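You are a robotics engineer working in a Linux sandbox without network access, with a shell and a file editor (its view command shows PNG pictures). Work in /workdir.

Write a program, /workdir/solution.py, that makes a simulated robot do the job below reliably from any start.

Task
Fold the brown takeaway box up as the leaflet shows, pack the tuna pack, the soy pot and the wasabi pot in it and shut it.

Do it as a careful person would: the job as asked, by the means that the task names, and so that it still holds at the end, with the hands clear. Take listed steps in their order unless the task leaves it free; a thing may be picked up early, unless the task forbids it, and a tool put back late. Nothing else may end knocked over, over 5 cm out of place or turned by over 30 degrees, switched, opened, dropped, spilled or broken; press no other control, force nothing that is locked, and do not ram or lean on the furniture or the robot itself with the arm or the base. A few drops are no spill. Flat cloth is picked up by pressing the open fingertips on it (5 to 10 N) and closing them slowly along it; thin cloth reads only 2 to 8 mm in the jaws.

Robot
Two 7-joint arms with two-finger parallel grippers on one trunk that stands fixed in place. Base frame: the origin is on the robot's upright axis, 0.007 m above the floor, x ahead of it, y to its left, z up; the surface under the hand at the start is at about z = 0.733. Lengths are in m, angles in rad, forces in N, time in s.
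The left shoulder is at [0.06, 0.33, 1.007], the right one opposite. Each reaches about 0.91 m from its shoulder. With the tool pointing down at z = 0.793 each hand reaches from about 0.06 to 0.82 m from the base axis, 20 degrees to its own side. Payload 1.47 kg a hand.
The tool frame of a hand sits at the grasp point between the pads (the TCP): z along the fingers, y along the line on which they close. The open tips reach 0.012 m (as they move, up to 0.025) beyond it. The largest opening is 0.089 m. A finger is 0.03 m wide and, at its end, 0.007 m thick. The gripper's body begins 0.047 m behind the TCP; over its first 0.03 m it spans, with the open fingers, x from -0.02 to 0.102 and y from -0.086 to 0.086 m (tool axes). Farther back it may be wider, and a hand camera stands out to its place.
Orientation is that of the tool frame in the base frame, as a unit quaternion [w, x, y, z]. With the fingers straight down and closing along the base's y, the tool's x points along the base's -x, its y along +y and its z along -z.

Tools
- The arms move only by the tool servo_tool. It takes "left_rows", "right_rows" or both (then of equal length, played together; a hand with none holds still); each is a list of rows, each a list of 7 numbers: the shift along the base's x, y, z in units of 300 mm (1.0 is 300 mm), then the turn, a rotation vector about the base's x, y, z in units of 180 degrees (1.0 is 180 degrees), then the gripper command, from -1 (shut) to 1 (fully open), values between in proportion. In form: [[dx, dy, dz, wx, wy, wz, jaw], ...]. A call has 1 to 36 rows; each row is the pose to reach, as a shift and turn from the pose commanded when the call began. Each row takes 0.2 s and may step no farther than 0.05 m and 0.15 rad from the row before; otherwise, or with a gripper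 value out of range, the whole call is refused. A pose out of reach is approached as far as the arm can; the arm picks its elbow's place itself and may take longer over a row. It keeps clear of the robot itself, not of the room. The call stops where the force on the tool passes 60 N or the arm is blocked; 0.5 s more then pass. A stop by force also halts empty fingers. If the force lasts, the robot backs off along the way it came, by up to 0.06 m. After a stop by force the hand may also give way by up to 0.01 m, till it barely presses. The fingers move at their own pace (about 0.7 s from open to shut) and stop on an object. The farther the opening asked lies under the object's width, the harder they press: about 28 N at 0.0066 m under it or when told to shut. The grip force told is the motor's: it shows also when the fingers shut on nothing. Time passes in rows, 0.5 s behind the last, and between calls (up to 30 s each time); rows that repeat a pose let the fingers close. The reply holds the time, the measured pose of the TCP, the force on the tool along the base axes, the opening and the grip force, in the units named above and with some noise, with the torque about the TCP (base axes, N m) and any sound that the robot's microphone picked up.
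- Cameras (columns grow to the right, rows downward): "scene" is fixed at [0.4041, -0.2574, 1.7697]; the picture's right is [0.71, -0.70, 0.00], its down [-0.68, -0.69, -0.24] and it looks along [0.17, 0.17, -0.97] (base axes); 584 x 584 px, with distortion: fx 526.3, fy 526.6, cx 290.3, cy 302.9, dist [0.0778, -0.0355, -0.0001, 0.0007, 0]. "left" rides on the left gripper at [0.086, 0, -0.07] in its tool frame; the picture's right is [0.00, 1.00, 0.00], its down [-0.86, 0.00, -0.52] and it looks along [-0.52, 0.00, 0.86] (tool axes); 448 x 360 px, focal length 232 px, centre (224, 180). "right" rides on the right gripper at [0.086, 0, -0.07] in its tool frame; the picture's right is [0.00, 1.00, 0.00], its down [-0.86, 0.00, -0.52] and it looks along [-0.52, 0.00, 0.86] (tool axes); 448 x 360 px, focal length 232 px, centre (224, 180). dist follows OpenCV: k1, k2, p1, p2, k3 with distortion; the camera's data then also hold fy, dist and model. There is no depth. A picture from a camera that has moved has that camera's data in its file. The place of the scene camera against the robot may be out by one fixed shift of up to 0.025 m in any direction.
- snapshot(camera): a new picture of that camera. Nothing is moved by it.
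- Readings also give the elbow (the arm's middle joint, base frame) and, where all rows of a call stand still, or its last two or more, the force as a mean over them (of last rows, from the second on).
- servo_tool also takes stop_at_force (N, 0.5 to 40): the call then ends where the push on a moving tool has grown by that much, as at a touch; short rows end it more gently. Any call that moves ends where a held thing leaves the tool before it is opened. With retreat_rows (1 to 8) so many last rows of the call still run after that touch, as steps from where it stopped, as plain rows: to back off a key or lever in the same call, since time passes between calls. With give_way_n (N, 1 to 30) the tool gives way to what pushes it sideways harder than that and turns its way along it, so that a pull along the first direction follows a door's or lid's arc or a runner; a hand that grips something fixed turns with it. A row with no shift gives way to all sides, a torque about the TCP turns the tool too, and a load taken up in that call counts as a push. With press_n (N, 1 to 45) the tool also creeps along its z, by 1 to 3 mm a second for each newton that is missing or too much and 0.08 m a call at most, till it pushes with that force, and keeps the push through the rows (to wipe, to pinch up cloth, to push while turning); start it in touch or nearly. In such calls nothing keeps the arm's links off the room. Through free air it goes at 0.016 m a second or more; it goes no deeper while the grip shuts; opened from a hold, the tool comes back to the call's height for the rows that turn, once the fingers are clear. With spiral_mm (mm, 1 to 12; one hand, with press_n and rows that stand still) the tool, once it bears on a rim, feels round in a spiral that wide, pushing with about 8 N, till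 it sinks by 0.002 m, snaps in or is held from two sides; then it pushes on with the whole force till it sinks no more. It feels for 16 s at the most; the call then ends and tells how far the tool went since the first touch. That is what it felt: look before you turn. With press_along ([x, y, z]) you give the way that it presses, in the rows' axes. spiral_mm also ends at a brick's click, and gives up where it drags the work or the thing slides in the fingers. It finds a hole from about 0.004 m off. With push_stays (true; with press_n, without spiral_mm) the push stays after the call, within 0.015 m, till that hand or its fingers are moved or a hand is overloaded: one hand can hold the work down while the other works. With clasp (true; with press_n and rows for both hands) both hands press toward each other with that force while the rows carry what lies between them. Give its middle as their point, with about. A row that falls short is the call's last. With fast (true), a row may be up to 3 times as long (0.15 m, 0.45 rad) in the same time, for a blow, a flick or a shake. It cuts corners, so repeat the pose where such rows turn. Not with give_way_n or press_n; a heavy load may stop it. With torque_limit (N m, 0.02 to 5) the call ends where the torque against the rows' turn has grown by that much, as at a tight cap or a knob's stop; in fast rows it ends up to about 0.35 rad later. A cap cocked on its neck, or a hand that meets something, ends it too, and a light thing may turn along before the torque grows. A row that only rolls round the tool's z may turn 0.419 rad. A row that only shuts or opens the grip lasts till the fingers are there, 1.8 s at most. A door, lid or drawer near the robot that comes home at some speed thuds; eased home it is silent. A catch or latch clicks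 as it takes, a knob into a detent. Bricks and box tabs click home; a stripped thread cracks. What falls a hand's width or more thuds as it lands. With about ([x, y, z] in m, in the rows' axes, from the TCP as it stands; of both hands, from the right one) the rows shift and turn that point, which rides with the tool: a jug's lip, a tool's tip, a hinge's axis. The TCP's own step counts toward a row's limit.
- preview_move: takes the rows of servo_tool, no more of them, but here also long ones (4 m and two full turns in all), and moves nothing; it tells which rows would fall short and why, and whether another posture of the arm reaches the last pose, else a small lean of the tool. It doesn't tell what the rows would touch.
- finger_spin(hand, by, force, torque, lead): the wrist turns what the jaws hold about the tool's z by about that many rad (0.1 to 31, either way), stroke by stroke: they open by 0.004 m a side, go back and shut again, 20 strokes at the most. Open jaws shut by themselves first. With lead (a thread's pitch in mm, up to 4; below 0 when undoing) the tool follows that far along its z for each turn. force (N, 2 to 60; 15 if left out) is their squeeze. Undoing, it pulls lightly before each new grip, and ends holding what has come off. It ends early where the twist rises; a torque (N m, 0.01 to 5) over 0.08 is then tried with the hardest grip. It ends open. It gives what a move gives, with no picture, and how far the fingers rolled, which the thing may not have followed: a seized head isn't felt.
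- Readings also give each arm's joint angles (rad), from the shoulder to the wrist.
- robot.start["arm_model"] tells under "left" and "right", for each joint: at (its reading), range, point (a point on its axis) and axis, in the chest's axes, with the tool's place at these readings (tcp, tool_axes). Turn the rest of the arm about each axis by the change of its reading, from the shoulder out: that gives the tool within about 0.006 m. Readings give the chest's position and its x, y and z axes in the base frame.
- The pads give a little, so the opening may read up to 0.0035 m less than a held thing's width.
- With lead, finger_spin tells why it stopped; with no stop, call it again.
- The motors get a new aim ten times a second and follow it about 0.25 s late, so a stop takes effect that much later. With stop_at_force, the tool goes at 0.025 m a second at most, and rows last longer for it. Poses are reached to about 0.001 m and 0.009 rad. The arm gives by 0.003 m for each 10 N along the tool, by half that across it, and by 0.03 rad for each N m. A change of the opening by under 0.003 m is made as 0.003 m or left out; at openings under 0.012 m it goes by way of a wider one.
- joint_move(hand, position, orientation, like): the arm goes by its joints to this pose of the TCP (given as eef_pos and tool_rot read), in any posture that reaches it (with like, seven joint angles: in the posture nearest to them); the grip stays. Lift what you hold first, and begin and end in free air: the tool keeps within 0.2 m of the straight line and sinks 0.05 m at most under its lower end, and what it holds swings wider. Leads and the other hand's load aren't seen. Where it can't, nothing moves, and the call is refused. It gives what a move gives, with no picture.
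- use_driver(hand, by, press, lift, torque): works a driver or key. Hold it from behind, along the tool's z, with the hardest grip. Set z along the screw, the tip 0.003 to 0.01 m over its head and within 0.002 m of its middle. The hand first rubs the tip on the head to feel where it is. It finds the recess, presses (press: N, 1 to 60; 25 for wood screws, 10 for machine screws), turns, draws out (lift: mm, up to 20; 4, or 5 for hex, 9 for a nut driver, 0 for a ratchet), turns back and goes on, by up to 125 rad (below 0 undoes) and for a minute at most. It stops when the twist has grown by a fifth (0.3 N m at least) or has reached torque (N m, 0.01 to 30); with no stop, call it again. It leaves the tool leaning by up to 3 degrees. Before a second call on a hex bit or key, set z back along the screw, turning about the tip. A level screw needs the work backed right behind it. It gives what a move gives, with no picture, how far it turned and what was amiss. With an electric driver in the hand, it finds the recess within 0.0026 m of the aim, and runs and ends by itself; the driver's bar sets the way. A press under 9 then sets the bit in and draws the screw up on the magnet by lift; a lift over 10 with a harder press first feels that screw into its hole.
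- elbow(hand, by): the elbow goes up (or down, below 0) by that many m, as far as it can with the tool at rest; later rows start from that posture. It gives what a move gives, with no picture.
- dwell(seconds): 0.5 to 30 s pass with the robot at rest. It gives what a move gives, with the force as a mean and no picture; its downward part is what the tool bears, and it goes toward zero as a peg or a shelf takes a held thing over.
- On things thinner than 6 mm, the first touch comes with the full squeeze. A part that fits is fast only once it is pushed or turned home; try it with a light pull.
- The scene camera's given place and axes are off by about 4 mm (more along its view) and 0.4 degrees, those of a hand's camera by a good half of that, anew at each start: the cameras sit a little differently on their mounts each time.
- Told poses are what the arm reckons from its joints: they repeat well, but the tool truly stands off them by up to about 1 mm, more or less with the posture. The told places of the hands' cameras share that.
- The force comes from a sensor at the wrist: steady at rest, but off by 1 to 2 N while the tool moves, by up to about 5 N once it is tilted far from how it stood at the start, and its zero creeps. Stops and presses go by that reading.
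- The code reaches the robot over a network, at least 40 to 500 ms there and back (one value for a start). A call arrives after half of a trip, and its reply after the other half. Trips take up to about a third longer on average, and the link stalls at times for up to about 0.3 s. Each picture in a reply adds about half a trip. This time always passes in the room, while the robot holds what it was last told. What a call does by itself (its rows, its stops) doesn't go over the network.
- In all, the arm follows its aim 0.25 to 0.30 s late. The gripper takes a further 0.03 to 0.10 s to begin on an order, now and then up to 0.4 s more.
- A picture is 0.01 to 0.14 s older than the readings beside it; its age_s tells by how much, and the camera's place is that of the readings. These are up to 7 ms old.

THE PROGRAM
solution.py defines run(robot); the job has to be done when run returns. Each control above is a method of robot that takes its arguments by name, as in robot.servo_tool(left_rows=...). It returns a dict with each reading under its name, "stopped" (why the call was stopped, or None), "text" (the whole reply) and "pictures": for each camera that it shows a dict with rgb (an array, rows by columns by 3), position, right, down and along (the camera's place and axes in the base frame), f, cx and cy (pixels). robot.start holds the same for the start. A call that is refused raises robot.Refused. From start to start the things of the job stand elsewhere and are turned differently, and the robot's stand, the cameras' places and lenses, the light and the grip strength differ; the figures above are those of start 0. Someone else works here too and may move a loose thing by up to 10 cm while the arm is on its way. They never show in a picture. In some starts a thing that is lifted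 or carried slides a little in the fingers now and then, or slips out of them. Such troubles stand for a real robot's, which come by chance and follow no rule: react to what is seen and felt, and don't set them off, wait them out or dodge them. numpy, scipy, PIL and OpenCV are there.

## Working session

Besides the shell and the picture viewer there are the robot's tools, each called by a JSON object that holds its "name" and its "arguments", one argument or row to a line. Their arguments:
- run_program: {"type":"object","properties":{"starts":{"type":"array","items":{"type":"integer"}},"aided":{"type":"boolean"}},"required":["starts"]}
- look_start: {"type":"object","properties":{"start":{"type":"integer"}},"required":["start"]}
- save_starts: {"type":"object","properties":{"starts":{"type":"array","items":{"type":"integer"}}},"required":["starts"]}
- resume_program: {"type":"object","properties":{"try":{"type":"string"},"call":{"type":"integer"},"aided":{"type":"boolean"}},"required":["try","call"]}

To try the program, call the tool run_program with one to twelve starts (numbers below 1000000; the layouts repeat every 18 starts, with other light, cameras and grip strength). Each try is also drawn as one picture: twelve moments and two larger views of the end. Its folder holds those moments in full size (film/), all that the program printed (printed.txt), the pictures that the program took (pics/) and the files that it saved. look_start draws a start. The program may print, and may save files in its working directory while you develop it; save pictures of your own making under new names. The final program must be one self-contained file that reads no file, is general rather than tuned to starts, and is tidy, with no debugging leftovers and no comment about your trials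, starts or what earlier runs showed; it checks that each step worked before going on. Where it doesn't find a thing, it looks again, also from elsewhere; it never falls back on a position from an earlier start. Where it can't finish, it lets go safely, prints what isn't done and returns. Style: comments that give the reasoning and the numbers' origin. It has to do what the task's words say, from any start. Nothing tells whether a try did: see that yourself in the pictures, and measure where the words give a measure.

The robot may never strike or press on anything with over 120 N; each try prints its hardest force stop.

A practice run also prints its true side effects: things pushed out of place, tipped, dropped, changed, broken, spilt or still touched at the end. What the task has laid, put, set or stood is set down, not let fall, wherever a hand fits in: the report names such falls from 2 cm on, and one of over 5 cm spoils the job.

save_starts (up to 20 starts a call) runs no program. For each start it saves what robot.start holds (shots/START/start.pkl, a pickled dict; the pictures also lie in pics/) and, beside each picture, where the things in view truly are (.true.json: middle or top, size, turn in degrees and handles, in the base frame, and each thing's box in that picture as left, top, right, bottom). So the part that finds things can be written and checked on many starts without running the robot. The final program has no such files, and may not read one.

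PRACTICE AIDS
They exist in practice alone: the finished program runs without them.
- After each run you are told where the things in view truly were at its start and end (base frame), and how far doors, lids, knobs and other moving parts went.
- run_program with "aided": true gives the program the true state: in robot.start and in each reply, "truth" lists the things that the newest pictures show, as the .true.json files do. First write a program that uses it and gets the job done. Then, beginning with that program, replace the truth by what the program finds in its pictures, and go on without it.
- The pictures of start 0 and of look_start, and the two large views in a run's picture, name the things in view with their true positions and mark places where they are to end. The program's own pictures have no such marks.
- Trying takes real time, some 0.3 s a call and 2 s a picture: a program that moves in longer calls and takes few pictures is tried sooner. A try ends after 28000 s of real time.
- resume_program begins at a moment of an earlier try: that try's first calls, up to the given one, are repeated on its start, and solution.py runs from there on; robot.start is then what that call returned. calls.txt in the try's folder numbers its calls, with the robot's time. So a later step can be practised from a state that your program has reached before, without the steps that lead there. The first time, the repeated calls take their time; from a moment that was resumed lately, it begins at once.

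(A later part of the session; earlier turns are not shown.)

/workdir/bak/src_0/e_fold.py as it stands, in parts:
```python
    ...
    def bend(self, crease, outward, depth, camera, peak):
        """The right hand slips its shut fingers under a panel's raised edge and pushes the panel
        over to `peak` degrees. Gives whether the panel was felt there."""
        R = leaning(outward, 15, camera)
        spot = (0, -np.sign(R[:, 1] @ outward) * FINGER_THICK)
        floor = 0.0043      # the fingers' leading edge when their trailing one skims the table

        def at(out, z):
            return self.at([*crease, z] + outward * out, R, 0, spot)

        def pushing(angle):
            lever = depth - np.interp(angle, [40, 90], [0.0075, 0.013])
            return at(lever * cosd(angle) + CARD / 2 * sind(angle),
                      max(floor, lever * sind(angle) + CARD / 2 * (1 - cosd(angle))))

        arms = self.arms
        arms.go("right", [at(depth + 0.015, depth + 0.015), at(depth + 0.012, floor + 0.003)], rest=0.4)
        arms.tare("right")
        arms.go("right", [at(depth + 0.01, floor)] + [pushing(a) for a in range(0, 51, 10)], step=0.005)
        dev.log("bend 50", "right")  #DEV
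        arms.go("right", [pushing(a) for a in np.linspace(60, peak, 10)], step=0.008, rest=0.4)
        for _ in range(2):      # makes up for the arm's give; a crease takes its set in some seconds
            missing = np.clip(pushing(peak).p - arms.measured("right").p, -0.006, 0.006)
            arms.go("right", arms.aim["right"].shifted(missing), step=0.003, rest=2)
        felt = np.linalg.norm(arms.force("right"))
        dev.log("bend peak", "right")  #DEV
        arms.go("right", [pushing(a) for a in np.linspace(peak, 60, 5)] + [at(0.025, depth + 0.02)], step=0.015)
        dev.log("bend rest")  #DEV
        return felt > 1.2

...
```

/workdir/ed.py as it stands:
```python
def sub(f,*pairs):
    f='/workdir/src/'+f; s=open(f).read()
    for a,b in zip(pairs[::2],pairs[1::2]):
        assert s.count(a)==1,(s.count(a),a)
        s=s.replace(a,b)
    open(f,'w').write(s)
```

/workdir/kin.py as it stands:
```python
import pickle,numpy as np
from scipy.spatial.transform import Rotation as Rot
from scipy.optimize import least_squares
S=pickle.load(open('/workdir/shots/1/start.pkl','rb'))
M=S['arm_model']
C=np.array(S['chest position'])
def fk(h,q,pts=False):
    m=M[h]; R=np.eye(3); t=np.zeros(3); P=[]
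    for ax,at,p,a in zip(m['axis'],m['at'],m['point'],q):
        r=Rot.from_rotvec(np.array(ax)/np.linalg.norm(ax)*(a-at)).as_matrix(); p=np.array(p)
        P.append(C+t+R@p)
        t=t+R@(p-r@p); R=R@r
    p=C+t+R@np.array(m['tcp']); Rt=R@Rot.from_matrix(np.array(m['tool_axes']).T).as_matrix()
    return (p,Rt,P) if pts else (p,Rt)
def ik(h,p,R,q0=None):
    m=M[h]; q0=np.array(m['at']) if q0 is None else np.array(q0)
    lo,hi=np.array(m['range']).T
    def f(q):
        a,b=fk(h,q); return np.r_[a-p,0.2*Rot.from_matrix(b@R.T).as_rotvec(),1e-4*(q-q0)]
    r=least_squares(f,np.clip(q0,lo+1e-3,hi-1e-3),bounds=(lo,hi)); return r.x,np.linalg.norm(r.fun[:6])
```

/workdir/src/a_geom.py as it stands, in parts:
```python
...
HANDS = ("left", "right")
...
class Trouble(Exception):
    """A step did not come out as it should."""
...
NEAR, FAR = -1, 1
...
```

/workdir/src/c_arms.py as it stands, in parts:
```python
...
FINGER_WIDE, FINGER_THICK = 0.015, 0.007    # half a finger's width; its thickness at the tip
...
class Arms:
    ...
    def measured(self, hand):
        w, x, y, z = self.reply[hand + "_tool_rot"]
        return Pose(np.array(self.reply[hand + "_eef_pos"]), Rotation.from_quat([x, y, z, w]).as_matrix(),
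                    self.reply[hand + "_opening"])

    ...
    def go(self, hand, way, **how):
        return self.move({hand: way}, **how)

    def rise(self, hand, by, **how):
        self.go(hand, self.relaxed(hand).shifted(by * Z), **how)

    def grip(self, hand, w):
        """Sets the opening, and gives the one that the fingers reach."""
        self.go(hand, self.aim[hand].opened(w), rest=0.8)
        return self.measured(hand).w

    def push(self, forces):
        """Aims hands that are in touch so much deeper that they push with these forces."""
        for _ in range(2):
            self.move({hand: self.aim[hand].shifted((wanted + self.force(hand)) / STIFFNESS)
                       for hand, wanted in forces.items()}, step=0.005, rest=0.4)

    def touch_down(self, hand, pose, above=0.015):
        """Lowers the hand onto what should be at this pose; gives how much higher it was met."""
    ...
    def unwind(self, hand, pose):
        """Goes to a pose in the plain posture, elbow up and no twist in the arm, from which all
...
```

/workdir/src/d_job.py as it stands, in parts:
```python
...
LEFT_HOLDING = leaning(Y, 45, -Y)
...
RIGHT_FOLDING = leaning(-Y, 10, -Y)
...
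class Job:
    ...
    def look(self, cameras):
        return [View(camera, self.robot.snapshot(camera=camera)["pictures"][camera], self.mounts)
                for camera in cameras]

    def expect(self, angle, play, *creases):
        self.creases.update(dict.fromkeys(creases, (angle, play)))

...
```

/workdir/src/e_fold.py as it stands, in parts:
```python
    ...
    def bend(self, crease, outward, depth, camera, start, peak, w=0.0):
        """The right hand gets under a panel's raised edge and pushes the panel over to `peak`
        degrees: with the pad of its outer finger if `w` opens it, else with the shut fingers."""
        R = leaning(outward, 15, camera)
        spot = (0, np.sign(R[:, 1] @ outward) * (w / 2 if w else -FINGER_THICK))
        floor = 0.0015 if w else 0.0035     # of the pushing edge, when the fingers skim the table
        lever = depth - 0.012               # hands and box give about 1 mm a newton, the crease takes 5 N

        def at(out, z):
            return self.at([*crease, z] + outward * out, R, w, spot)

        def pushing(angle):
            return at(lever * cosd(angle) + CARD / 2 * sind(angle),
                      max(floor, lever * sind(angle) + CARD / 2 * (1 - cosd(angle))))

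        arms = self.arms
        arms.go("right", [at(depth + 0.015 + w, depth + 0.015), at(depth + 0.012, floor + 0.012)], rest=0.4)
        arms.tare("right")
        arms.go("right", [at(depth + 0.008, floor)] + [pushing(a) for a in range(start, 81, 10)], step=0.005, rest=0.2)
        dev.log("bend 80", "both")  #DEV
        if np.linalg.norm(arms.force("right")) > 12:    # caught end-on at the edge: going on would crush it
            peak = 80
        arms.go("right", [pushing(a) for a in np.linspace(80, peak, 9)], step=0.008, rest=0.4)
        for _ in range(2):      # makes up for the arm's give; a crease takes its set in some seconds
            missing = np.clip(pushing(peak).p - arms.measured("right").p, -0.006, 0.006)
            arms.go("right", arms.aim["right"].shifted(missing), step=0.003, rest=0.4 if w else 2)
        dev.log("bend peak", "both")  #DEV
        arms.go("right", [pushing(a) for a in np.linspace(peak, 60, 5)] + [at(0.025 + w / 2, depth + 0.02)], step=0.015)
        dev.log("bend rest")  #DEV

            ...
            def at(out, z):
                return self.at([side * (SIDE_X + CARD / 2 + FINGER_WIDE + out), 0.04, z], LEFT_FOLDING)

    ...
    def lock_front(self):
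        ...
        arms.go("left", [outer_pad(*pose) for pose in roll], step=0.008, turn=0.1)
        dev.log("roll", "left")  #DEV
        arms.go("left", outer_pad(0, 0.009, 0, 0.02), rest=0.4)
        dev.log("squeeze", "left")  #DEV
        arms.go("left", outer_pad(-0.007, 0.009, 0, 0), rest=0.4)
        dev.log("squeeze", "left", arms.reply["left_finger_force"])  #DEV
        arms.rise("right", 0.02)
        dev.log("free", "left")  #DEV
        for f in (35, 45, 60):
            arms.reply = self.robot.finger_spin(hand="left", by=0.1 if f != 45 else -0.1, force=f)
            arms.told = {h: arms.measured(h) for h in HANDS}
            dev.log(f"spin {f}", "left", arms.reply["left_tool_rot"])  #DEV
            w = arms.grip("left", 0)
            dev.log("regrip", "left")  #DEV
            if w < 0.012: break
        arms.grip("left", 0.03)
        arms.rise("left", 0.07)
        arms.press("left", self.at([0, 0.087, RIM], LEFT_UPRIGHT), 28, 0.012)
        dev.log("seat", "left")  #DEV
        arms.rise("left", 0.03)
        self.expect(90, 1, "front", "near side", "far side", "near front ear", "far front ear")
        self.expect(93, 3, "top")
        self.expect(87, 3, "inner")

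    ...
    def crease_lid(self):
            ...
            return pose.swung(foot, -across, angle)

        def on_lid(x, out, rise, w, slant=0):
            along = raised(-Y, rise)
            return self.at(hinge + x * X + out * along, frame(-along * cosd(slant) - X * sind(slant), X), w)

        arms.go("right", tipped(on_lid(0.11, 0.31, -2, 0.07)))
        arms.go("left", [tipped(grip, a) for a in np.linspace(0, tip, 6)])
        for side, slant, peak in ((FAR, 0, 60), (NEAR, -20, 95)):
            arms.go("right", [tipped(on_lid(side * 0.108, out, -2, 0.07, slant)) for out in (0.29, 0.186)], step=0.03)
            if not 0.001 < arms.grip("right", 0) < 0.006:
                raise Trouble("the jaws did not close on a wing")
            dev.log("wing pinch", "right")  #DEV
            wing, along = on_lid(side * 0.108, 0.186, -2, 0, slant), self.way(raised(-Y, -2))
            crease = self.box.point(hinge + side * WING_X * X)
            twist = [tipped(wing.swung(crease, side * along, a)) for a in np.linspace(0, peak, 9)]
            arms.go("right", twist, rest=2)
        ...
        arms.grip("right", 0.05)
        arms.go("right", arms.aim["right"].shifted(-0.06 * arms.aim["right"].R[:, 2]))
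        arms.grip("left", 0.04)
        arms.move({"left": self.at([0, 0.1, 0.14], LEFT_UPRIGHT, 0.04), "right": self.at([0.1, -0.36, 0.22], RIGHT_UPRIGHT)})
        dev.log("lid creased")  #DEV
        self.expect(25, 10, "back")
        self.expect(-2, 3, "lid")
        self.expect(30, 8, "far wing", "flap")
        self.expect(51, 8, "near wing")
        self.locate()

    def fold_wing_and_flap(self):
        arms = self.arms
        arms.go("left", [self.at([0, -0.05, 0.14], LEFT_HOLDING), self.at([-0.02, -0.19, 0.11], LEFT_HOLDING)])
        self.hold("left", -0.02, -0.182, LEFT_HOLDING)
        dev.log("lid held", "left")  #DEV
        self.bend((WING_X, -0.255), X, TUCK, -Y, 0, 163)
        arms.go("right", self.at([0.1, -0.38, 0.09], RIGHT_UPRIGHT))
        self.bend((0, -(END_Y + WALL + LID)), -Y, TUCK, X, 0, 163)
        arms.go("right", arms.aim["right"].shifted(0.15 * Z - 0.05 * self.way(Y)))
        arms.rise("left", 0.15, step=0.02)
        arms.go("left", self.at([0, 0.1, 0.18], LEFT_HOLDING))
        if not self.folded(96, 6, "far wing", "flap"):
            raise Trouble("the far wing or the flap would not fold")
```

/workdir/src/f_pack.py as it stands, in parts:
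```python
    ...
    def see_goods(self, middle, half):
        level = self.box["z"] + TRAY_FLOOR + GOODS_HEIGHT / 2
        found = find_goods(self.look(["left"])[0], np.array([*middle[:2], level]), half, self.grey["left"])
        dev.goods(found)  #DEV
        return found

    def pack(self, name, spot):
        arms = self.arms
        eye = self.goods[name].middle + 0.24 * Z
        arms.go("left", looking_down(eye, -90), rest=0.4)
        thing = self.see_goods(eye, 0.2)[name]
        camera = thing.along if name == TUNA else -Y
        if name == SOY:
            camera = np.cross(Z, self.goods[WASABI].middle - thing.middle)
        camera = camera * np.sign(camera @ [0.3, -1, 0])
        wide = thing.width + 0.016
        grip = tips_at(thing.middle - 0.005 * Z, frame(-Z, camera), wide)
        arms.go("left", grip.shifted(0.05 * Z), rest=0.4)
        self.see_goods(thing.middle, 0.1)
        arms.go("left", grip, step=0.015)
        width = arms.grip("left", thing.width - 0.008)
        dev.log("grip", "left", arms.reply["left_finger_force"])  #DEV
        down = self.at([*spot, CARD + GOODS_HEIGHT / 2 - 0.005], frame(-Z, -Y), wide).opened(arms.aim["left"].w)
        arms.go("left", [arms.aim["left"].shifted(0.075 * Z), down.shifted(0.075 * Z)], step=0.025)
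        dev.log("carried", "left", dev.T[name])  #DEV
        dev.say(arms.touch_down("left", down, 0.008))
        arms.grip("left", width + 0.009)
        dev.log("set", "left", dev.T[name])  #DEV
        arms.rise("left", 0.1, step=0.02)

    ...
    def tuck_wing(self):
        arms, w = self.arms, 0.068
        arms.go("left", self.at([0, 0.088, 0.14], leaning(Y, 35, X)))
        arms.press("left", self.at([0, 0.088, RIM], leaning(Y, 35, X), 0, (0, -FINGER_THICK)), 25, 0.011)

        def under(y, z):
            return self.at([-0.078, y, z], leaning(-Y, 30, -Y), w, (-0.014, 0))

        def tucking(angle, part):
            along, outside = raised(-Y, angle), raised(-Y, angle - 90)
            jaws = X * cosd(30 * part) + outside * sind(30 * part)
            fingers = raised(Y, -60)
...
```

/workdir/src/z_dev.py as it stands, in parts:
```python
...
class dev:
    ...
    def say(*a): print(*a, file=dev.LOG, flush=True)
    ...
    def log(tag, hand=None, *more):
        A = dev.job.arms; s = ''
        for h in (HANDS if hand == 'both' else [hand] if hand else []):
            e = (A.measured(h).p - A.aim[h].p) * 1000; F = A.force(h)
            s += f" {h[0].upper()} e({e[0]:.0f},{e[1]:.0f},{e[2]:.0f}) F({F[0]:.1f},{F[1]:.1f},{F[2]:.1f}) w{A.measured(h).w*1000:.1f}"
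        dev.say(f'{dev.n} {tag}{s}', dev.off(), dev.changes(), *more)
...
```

View /workdir/start0/pics/000_scene.png

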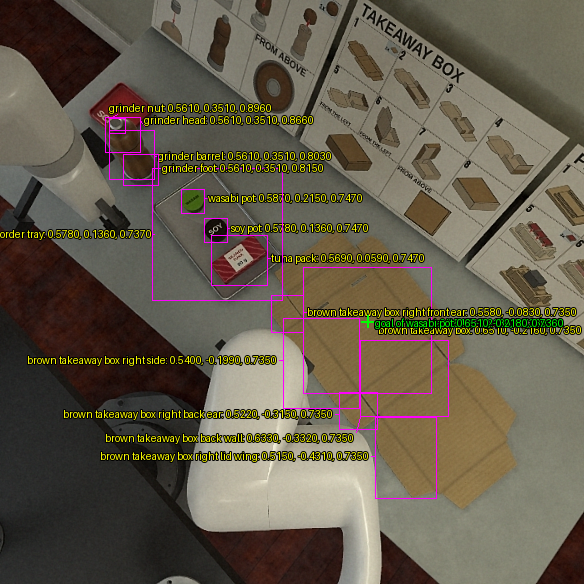

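```bash
cd /workdir && N=051_start19 ./L bring_box_near . 200; python3 - <<'E'
import pickle,numpy as np
np.set_printoptions(precision=2,suppress=True,linewidth=200)
T=pickle.load(open('runs/051_start19/trace.pkl','rb'))
for n,r,a in T:
    if n%14==0 or n>343: print(n,r['right_joint angles'],r['left_joint angles'])
import kin
print(kin.M['right']['range'])
E
```

```text
runs/051_start19
== bring_box_near call 224 t 429
   ! 227 ['held r 1
233  LOC (0.430,-0.140,0.0) box(-1.5,-0.2,-0.2,-0.0) l70/99 r169/203 s236/248
== crease_lid call 233 t 438
235 ear peak R e(-0,1,0) F(-0.7,0.0,-0.2) box(-1.5,-0.2,0.8,-0.0) fbe=163 inn=88
236 ear rest box(-1.5,-0.2,-0.2,-0.0) fbe=95
239  LOC (0.430,-0.140,-0.2) box(-0.8,0.1,-0.2,0.2) l84/97 r134/157 s188/204
    shows far back ear 0 0
241 ear peak R e(0,0,0) F(0.9,0.0,-0.4) box(-1.8,0.1,-0.2,0.2) nbe=156
242 ear rest box(-0.8,0.1,-0.2,0.2) nbe=92
245  LOC (0.429,-0.140,-0.4) box(-1.4,-0.2,-0.2,0.4) l66/96 r136/162 s261/270
    shows near back ear 0 0
250 wing pinch R e(0,0,-0) F(-0.1,0.3,-0.3) w2.9 box(-1.5,16.8,52.7,0.4,tilt 34) fw=-0
251 wing twist R e(-1,2,-1) F(-0.7,3.4,-1.8) w3.1 box(-1.5,14.8,54.7,0.4,tilt 34) fw=59
256 wing pinch R e(-1,0,0) F(-0.1,-0.2,-0.1) w2.9 box(-1.5,16.8,52.7,0.4,tilt 34) fw=30
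257 wing twist R e(-0,2,-1) F(0.6,3.1,-2.5) w3.1 box(-1.5,14.8,54.7,0.4,tilt 35) nw=94
264 back up R e(-0,0,-0) F(-1.7,-0.9,-1.7) w3.1 box(-0.4,0.8,3.8,0.4,tilt 2) bac=85 fla=-5 lid=8 nw=48
271 lid creased box(-0.4,0.8,-0.2,0.4) fla=30 lid=-2 top=91
274  LOC (0.430,-0.138,-0.1) box(-1.1,-0.7,-0.2,0.1) l191/199 r145/166 s148/167 bac:25/26 fla:29/30 nw:45/48
== fold_wing_and_flap call 274 t 542
280 lid held L e(3,-4,14) F(0.4,-1.0,16.0) box(-1.1,-8.6,36.7,0.1,tilt 24) bac=24 lid=0
282 bend 80 L e(3,-4,14) F(0.2,-0.8,16.2) R e(1,0,-0) F(3.8,-0.4,-2.8) box(-1.1,-8.6,36.7,0.1,tilt 24) fw=84
285 bend peak L e(3,-4,14) F(0.3,-1.1,16.0) R e(-1,-1,3) F(-0.4,-1.4,3.8) box(-1.1,-8.6,36.7,0.1,tilt 24) fw=160
286 bend rest box(-1.1,-8.6,36.7,0.1,tilt 24) fw=94
289 bend 80 L e(3,-4,14) F(0.3,-0.9,16.2) R e(-0,-1,-1) F(-0.3,-2.5,-1.6) box(-1.1,-8.6,36.7,0.1,tilt 24) fla=87
292 bend peak L e(3,-4,14) F(0.3,-1.0,16.0) R e(1,1,0) F(0.7,0.2,3.1) box(-1.1,-8.6,36.7,0.1,tilt 24) fla=162
293 bend rest box(-1.1,-8.6,36.7,0.1,tilt 24) fla=95
299  LOC (0.429,-0.133,-0.3) box(-1.0,-1.9,-0.2,0.3) l167/192 r222/250 s300/306 bac:27/28 fw:97/94 nw:48/48
    shows far wing 16 122
    shows flap 0 72
== pack_all call 299 t 605
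    tuna pack [0.5013 0.1902] [96.9 46.4] [ 0.3 -0.8  0.7] [0.095, 0.046, 0.02] -0.1
    wasabi pot [0.4093 0.3033] [50. 49.] [-2.7  3.3 -0.3] [0.048, 0.048, 0.021] 
    soy pot [0.4558 0.2463] [48. 48.] [-1.2  2.3 -0.3] [0.048, 0.048, 0.021] 
    tuna pack [0.5028 0.1921] [104.5  48.1] [1.8 1.1 0.7] [0.095, 0.046, 0.02] 0.3
305 grip L e(-0,0,0) F(0.3,1.0,-0.4) w45.6 box(-1.0,-1.9,-0.2,0.3) bac=28 21.4
306 carried L e(0,0,-0) F(0.5,1.2,-1.4) w45.6 box(-1.0,-1.9,-0.2,0.3)  {'name': 'tuna pack', 'centre': [0.397, -0.135, 0.832], 'size': [0.095, 0.046, 0.02], 'yaw': 90.0, 'tilt': 1, 'foot_top_z': [0.82
0.00035019494543064855
310 set L e(-1,-0,0) F(-0.2,-0.1,1.0) w55.2 box(-1.0,-1.9,-0.2,0.3)  {'name': 'tuna pack', 'centre': [0.396, -0.136, 0.757], 'size': [0.095, 0.046, 0.02], 'yaw': 90.0, 'tilt': 0, 'foot_top_z': [0.747,
    wasabi pot [0.4105 0.302 ] [48. 47.] [-1.5  2.  -0.3] [0.048, 0.048, 0.021] 
    soy pot [0.4578 0.2438] [48.1 47.4] [ 0.8 -0.2 -0.3] [0.048, 0.048, 0.021] 
    wasabi pot [0.4118 0.3033] [61.5 48.5] [-0.2  3.3 -0.3] [0.048, 0.048, 0.021] 
    soy pot [0.4603 0.2471] [61.1 51.9] [ 3.3  3.1 -0.3] [0.048, 0.048, 0.021] 
317 grip L e(-1,0,0) F(-0.1,0.1,1.0) w47.3 box(-1.0,-1.9,-0.2,0.3)  21.3
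318 carried L e(-0,0,-0) F(0.3,0.3,0.8) w47.3 box(-1.0,-1.9,-0.2,0.3)  {'name': 'soy pot', 'centre': [0.462, -0.165, 0.832], 'size': [0.048, 0.048, 0.021], 'yaw': 86.0, 'tilt': 0, 'foot_top_z': [0.821
0.00046722290763845375
322 set L e(0,0,0) F(0.0,0.0,0.0) w55.9 box(-1.0,-1.9,-0.2,0.3)  {'name': 'soy pot', 'centre': [0.462, -0.165, 0.758], 'size': [0.048, 0.048, 0.021], 'yaw': 86.0, 'tilt': 0, 'foot_top_z': [0.747, 0.76
    wasabi pot [0.4125 0.3   ] [48.3 47. ] [ 0.5  0.  -0.3] [0.048, 0.048, 0.021] 
    wasabi pot [0.4125 0.3055] [51.6 51.6] [ 0.5  5.5 -0.3] [0.048, 0.048, 0.021] 
329 grip L e(-0,1,-0) F(0.0,0.0,0.2) w46.8 box(-1.0,-1.9,-0.2,0.3)  21.5
330 carried L e(-1,0,0) F(0.5,0.3,0.0) w46.8 box(-1.0,-1.9,-0.2,0.3)  {'name': 'wasabi pot', 'centre': [0.463, -0.107, 0.833], 'size': [0.048, 0.048, 0.021], 'yaw': 39.0, 'tilt': 0, 'foot_top_z': [0.8
0.0002729395354746922
334 set L e(-0,-0,-0) F(0.2,0.2,0.4) w55.7 box(-1.0,-1.9,-0.2,0.3)  {'name': 'wasabi pot', 'centre': [0.463, -0.107, 0.758], 'size': [0.048, 0.048, 0.021], 'yaw': 39.0, 'tilt': 0, 'foot_top_z': [0.747
    wasabi pot [ 0.464  -0.1061] [48. 48.] [1.  0.9 0.7] [0.048, 0.048, 0.021] 
340  LOC (0.429,-0.134,-0.3) box(-0.9,-1.5,-0.2,0.3) l137/139 r195/250 s252/292 bac:28/28 fw:97/94
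== tuck_wing call 340 t 677
349 tuck 100 R e(-1,0,0) F(-0.2,-0.3,-0.6) w67.9 box(-0.9,-1.5,-0.2,0.3) bac=90 lid=10
350 tuck 102 R e(-1,0,0) F(-2.6,-1.0,-0.6) w68.9 box(-0.9,-1.5,-0.2,0.3) lid=12 nw=60
351 tuck 104 R e(-2,-1,0) F(-7.5,-1.0,0.6) w69.6 box(6.0,-2.4,1.8,3.3,tilt 1) lid=19 nw=92
   ! 352 ["right hand out of reach, approached as far as the arm can: row 2 (row 2: the arm would meet the robot's body; short by 0.008 m and 0.017 rad)"]
{'left': [1.056, 0.298, -0.387, 2.257, 1.374, 0.579, -0.485], 'right': [2.096, 1.616, -2.21, 2.773, 1.504, 1.782, 1.415]}
352 TROUBLE right hand out of reach, approached as far as the arm can: row 2 (row 2: the arm would meet the robot's body; short by 0.008 m and 0.017 rad) L e(0,0,0) F(5.2,-3.6,17.5) R e(0,0,0) F(-6.5,
== end call 355 t 707
14 [0.019, 0.511, 0.035, 2.063, -0.119, 0.323, 1.766] [0.56, 0.36, 0.101, 2.215, -0.061, 0.574, -0.901]
28 [-0.681, -0.159, 0.78, 2.56, -0.349, 0.757, 1.923] [-0.072, 0.169, 0.642, 2.299, 0.393, 0.609, -1.499]
42 [-0.325, 0.581, 0.71, 2.054, -0.527, 0.749, 2.3] [1.782, 0.506, -0.644, 2.229, 2.766, 0.318, -2.468]
56 [-0.496, -0.862, 0.63, 2.916, 0.541, 1.051, 1.239] [1.169, 0.71, -0.501, 1.876, 1.73, 0.796, -2.171]
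70 [-0.044, -0.098, 0.51, 2.855, -0.527, 0.148, 2.569] [1.168, 0.705, -0.497, 1.887, 1.754, 0.787, -2.199]
84 [0.225, 0.38, -0.037, 2.183, 0.672, 0.595, 1.196] [1.532, 0.377, -0.401, 2.258, 1.977, 0.126, -2.389]
126 [0.372, 0.176, -0.171, 2.382, 0.372, 0.579, 1.466] [1.084, 0.522, -0.394, 2.136, 1.763, 0.735, -2.346]
140 [0.337, -0.349, -0.241, 2.768, 0.143, 0.698, 1.573] [1.026, 0.14, -0.494, 2.372, 1.401, 0.726, -2.176]
182 [0.485, 0.087, -0.216, 2.567, 0.77, 0.522, 1.159] [1.176, -0.072, -0.649, 2.424, 0.494, 0.632, 0.147]
196 [0.48, 0.136, -0.195, 2.56, 0.845, 0.489, 1.089] [1.227, -0.073, -0.698, 2.423, 0.49, 0.63, 0.152]
210 [0.48, 0.138, -0.195, 2.56, 0.836, 0.492, 1.096] [1.566, 0.651, -0.824, 1.953, 0.674, 0.815, 0.367]
224 [0.478, 0.14, -0.195, 2.559, 0.834, 0.49, 1.1] [1.625, 0.517, -0.911, 1.932, 0.517, 0.934, 0.452]
252 [1.58, -0.812, -1.761, 1.908, 0.197, 1.26, -0.768] [1.136, 0.41, -0.48, 2.236, 1.468, 0.63, -0.565]
266 [1.429, 0.581, -1.838, 2.417, 0.75, 1.08, -0.892] [1.484, 0.604, -0.737, 1.963, 0.578, 0.792, 0.415]
280 [0.911, 0.794, -1.681, 1.822, 0.791, 1.473, 0.663] [1.143, 0.883, -0.138, 1.496, 1.571, 0.436, -1.874]
294 [1.065, 0.19, -1.775, 2.023, 0.387, 1.358, -0.85] [1.143, 0.883, -0.136, 1.496, 1.571, 0.435, -1.874]
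308 [1.059, 0.185, -1.768, 2.019, 0.384, 1.36, -0.846] [1.185, 0.62, -0.271, 1.789, 0.225, 0.761, -0.78]
322 [1.058, 0.187, -1.768, 2.019, 0.384, 1.36, -0.848] [1.22, 0.864, -0.456, 1.426, 0.422, 0.951, -0.918]
336 [1.058, 0.187, -1.768, 2.019, 0.386, 1.36, -0.848] [1.105, 0.206, -0.351, 2.08, 0.52, 0.686, -1.18]
344 [1.058, 0.187, -1.766, 2.019, 0.386, 1.36, -0.848] [1.072, 0.295, -0.405, 2.25, 1.299, 0.593, -0.417]
345 [1.058, 0.187, -1.766, 2.019, 0.386, 1.36, -0.848] [1.058, 0.305, -0.394, 2.246, 1.335, 0.602, -0.454]
346 [1.058, 0.187, -1.766, 2.019, 0.386, 1.36, -0.848] [1.058, 0.298, -0.391, 2.255, 1.353, 0.592, -0.476]
347 [1.698, 0.988, -2.265, 2.536, 1.002, 1.855, 0.613] [1.056, 0.297, -0.389, 2.258, 1.361, 0.588, -0.482]
348 [1.803, 1.089, -2.272, 2.553, 1.084, 1.906, 0.726] [1.056, 0.297, -0.389, 2.258, 1.361, 0.588, -0.482]
349 [1.862, 1.141, -2.253, 2.571, 1.147, 1.915, 0.787] [1.056, 0.297, -0.389, 2.258, 1.361, 0.588, -0.482]
350 [1.948, 1.326, -2.272, 2.674, 1.311, 1.864, 1.061] [1.056, 0.297, -0.389, 2.258, 1.361, 0.588, -0.482]
351 [2.066, 1.545, -2.243, 2.747, 1.44, 1.777, 1.395] [1.056, 0.298, -0.389, 2.258, 1.372, 0.581, -0.483]
352 [2.096, 1.616, -2.21, 2.773, 1.504, 1.782, 1.415] [1.056, 0.298, -0.387, 2.257, 1.374, 0.579, -0.485]
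[[-3.05433, 3.05433], [-2.02458, 2.05949], [-3.05433, 3.05433], [-0.05236, 3.15905], [-3.05433, 3.05433], [-1.65806, 3.10669], [-3.05433, 3.05433]]
```

View /workdir/runs/051_start19/film.png

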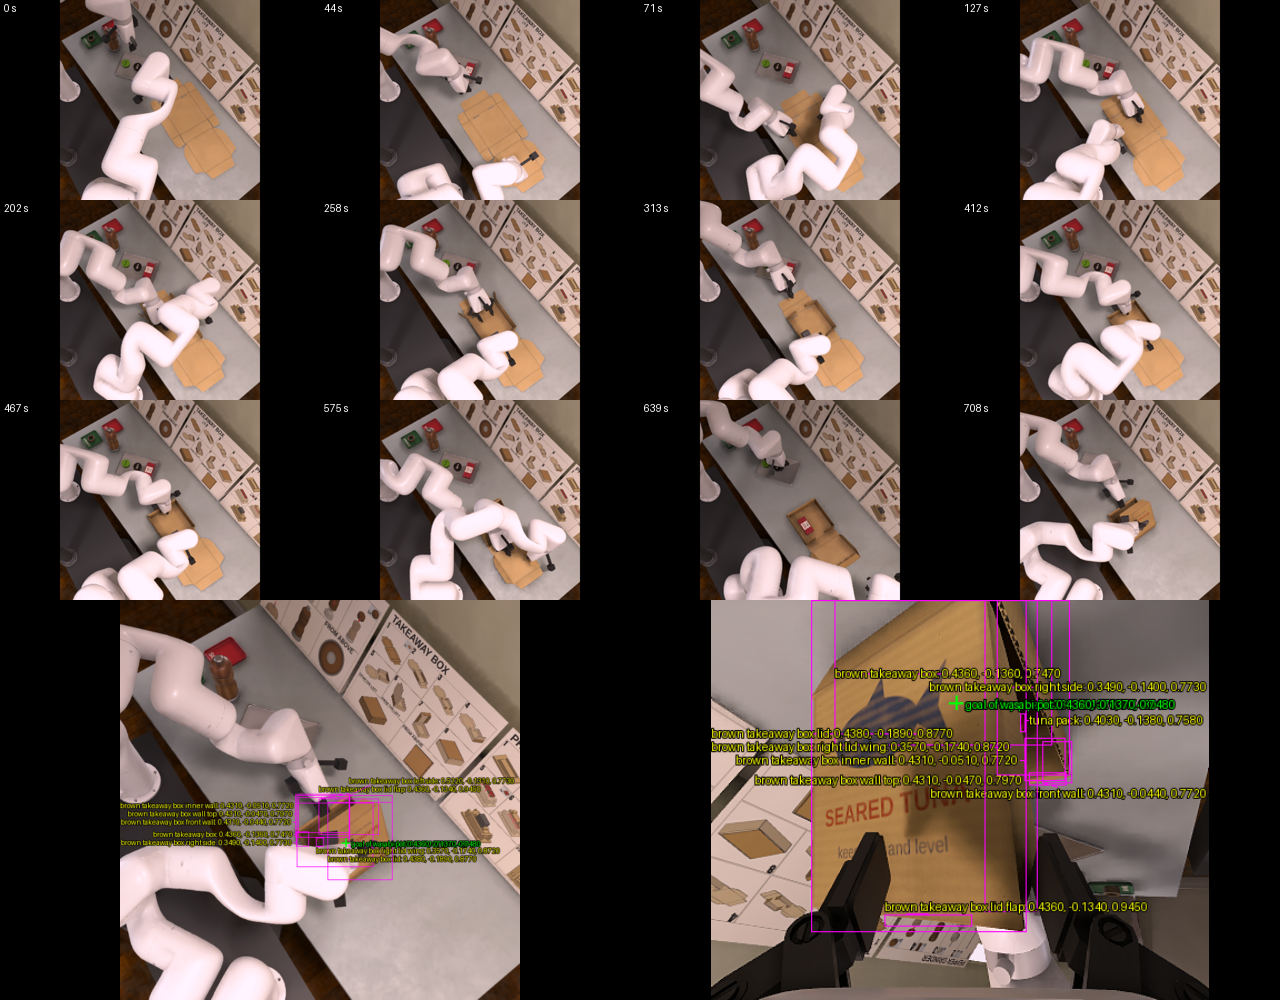

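```bash
cd /workdir && mkdir -p bak/s053 && cp src/* bak/s053/ && python3 - <<'E'
from ed import sub
sub('c_arms.py','''    def push(self, forces):''','''    def squeeze(self, hand, force):
        """Squeezes for a moment harder than a plain grip does, and gives the opening afterwards.
        The only tool that sets the squeeze also rolls the wrist; the least roll is asked and undone."""
        self.reply = self.robot.finger_spin(hand=hand, by=-0.1, force=force)
        self.told = {either: self.measured(either) for either in HANDS}
        return self.grip(hand, 0)

    def push(self, forces):''')
s=open('src/e_fold.py').read()
a=s.index('        for f in (35, 45, 60):'); b=s.index('        arms.grip("left", 0.03)\n        arms.rise("left", 0.07)')
s=s[:a]+'''        for force in (45, 60):
            if arms.measured("left").w > 0.012:
                arms.squeeze("left", force)
                dev.log(f"squeeze {force}", "left")  #DEV
        if arms.measured("left").w > 0.012:
            raise Trouble("the inner wall would not go home")
'''+s[b:]
open('src/e_fold.py','w').write(s)
sub('e_fold.py','at(depth + 0.015 + w, depth + 0.015)','at(depth + 0.015, depth + 0.015)','(NEAR, -20, 95)','(NEAR, -20, 104)','self.expect(51, 8, "near wing")','self.expect(54, 8, "near wing")',
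'''        arms.go("left", self.at([0, 0.1, 0.18], LEFT_HOLDING))
''','''        arms.go("left", self.at([0, 0.1, 0.18], LEFT_HOLDING))
        arms.unwind("right", self.at([0, -0.38, 0.26], RIGHT_FOLDING))
''')
sub('f_pack.py','(0, -FINGER_THICK)), 25, 0.011)','(0, -FINGER_THICK)), 35, 0.011)',
'''dev.log("carried", "left", dev.T[name])''','''dev.log("carried", "left")''',
'''        dev.say(arms.touch_down("left", down, 0.008))''','''        arms.touch_down("left", down, 0.008)''',
'''dev.log("set", "left", dev.T[name])''','''dev.log("set", "left")''',
'''        self.see_goods(thing.middle, 0.1)
''','''        self.look(["left"])
''')
E
./mk end; nproc
```

```text
2
```

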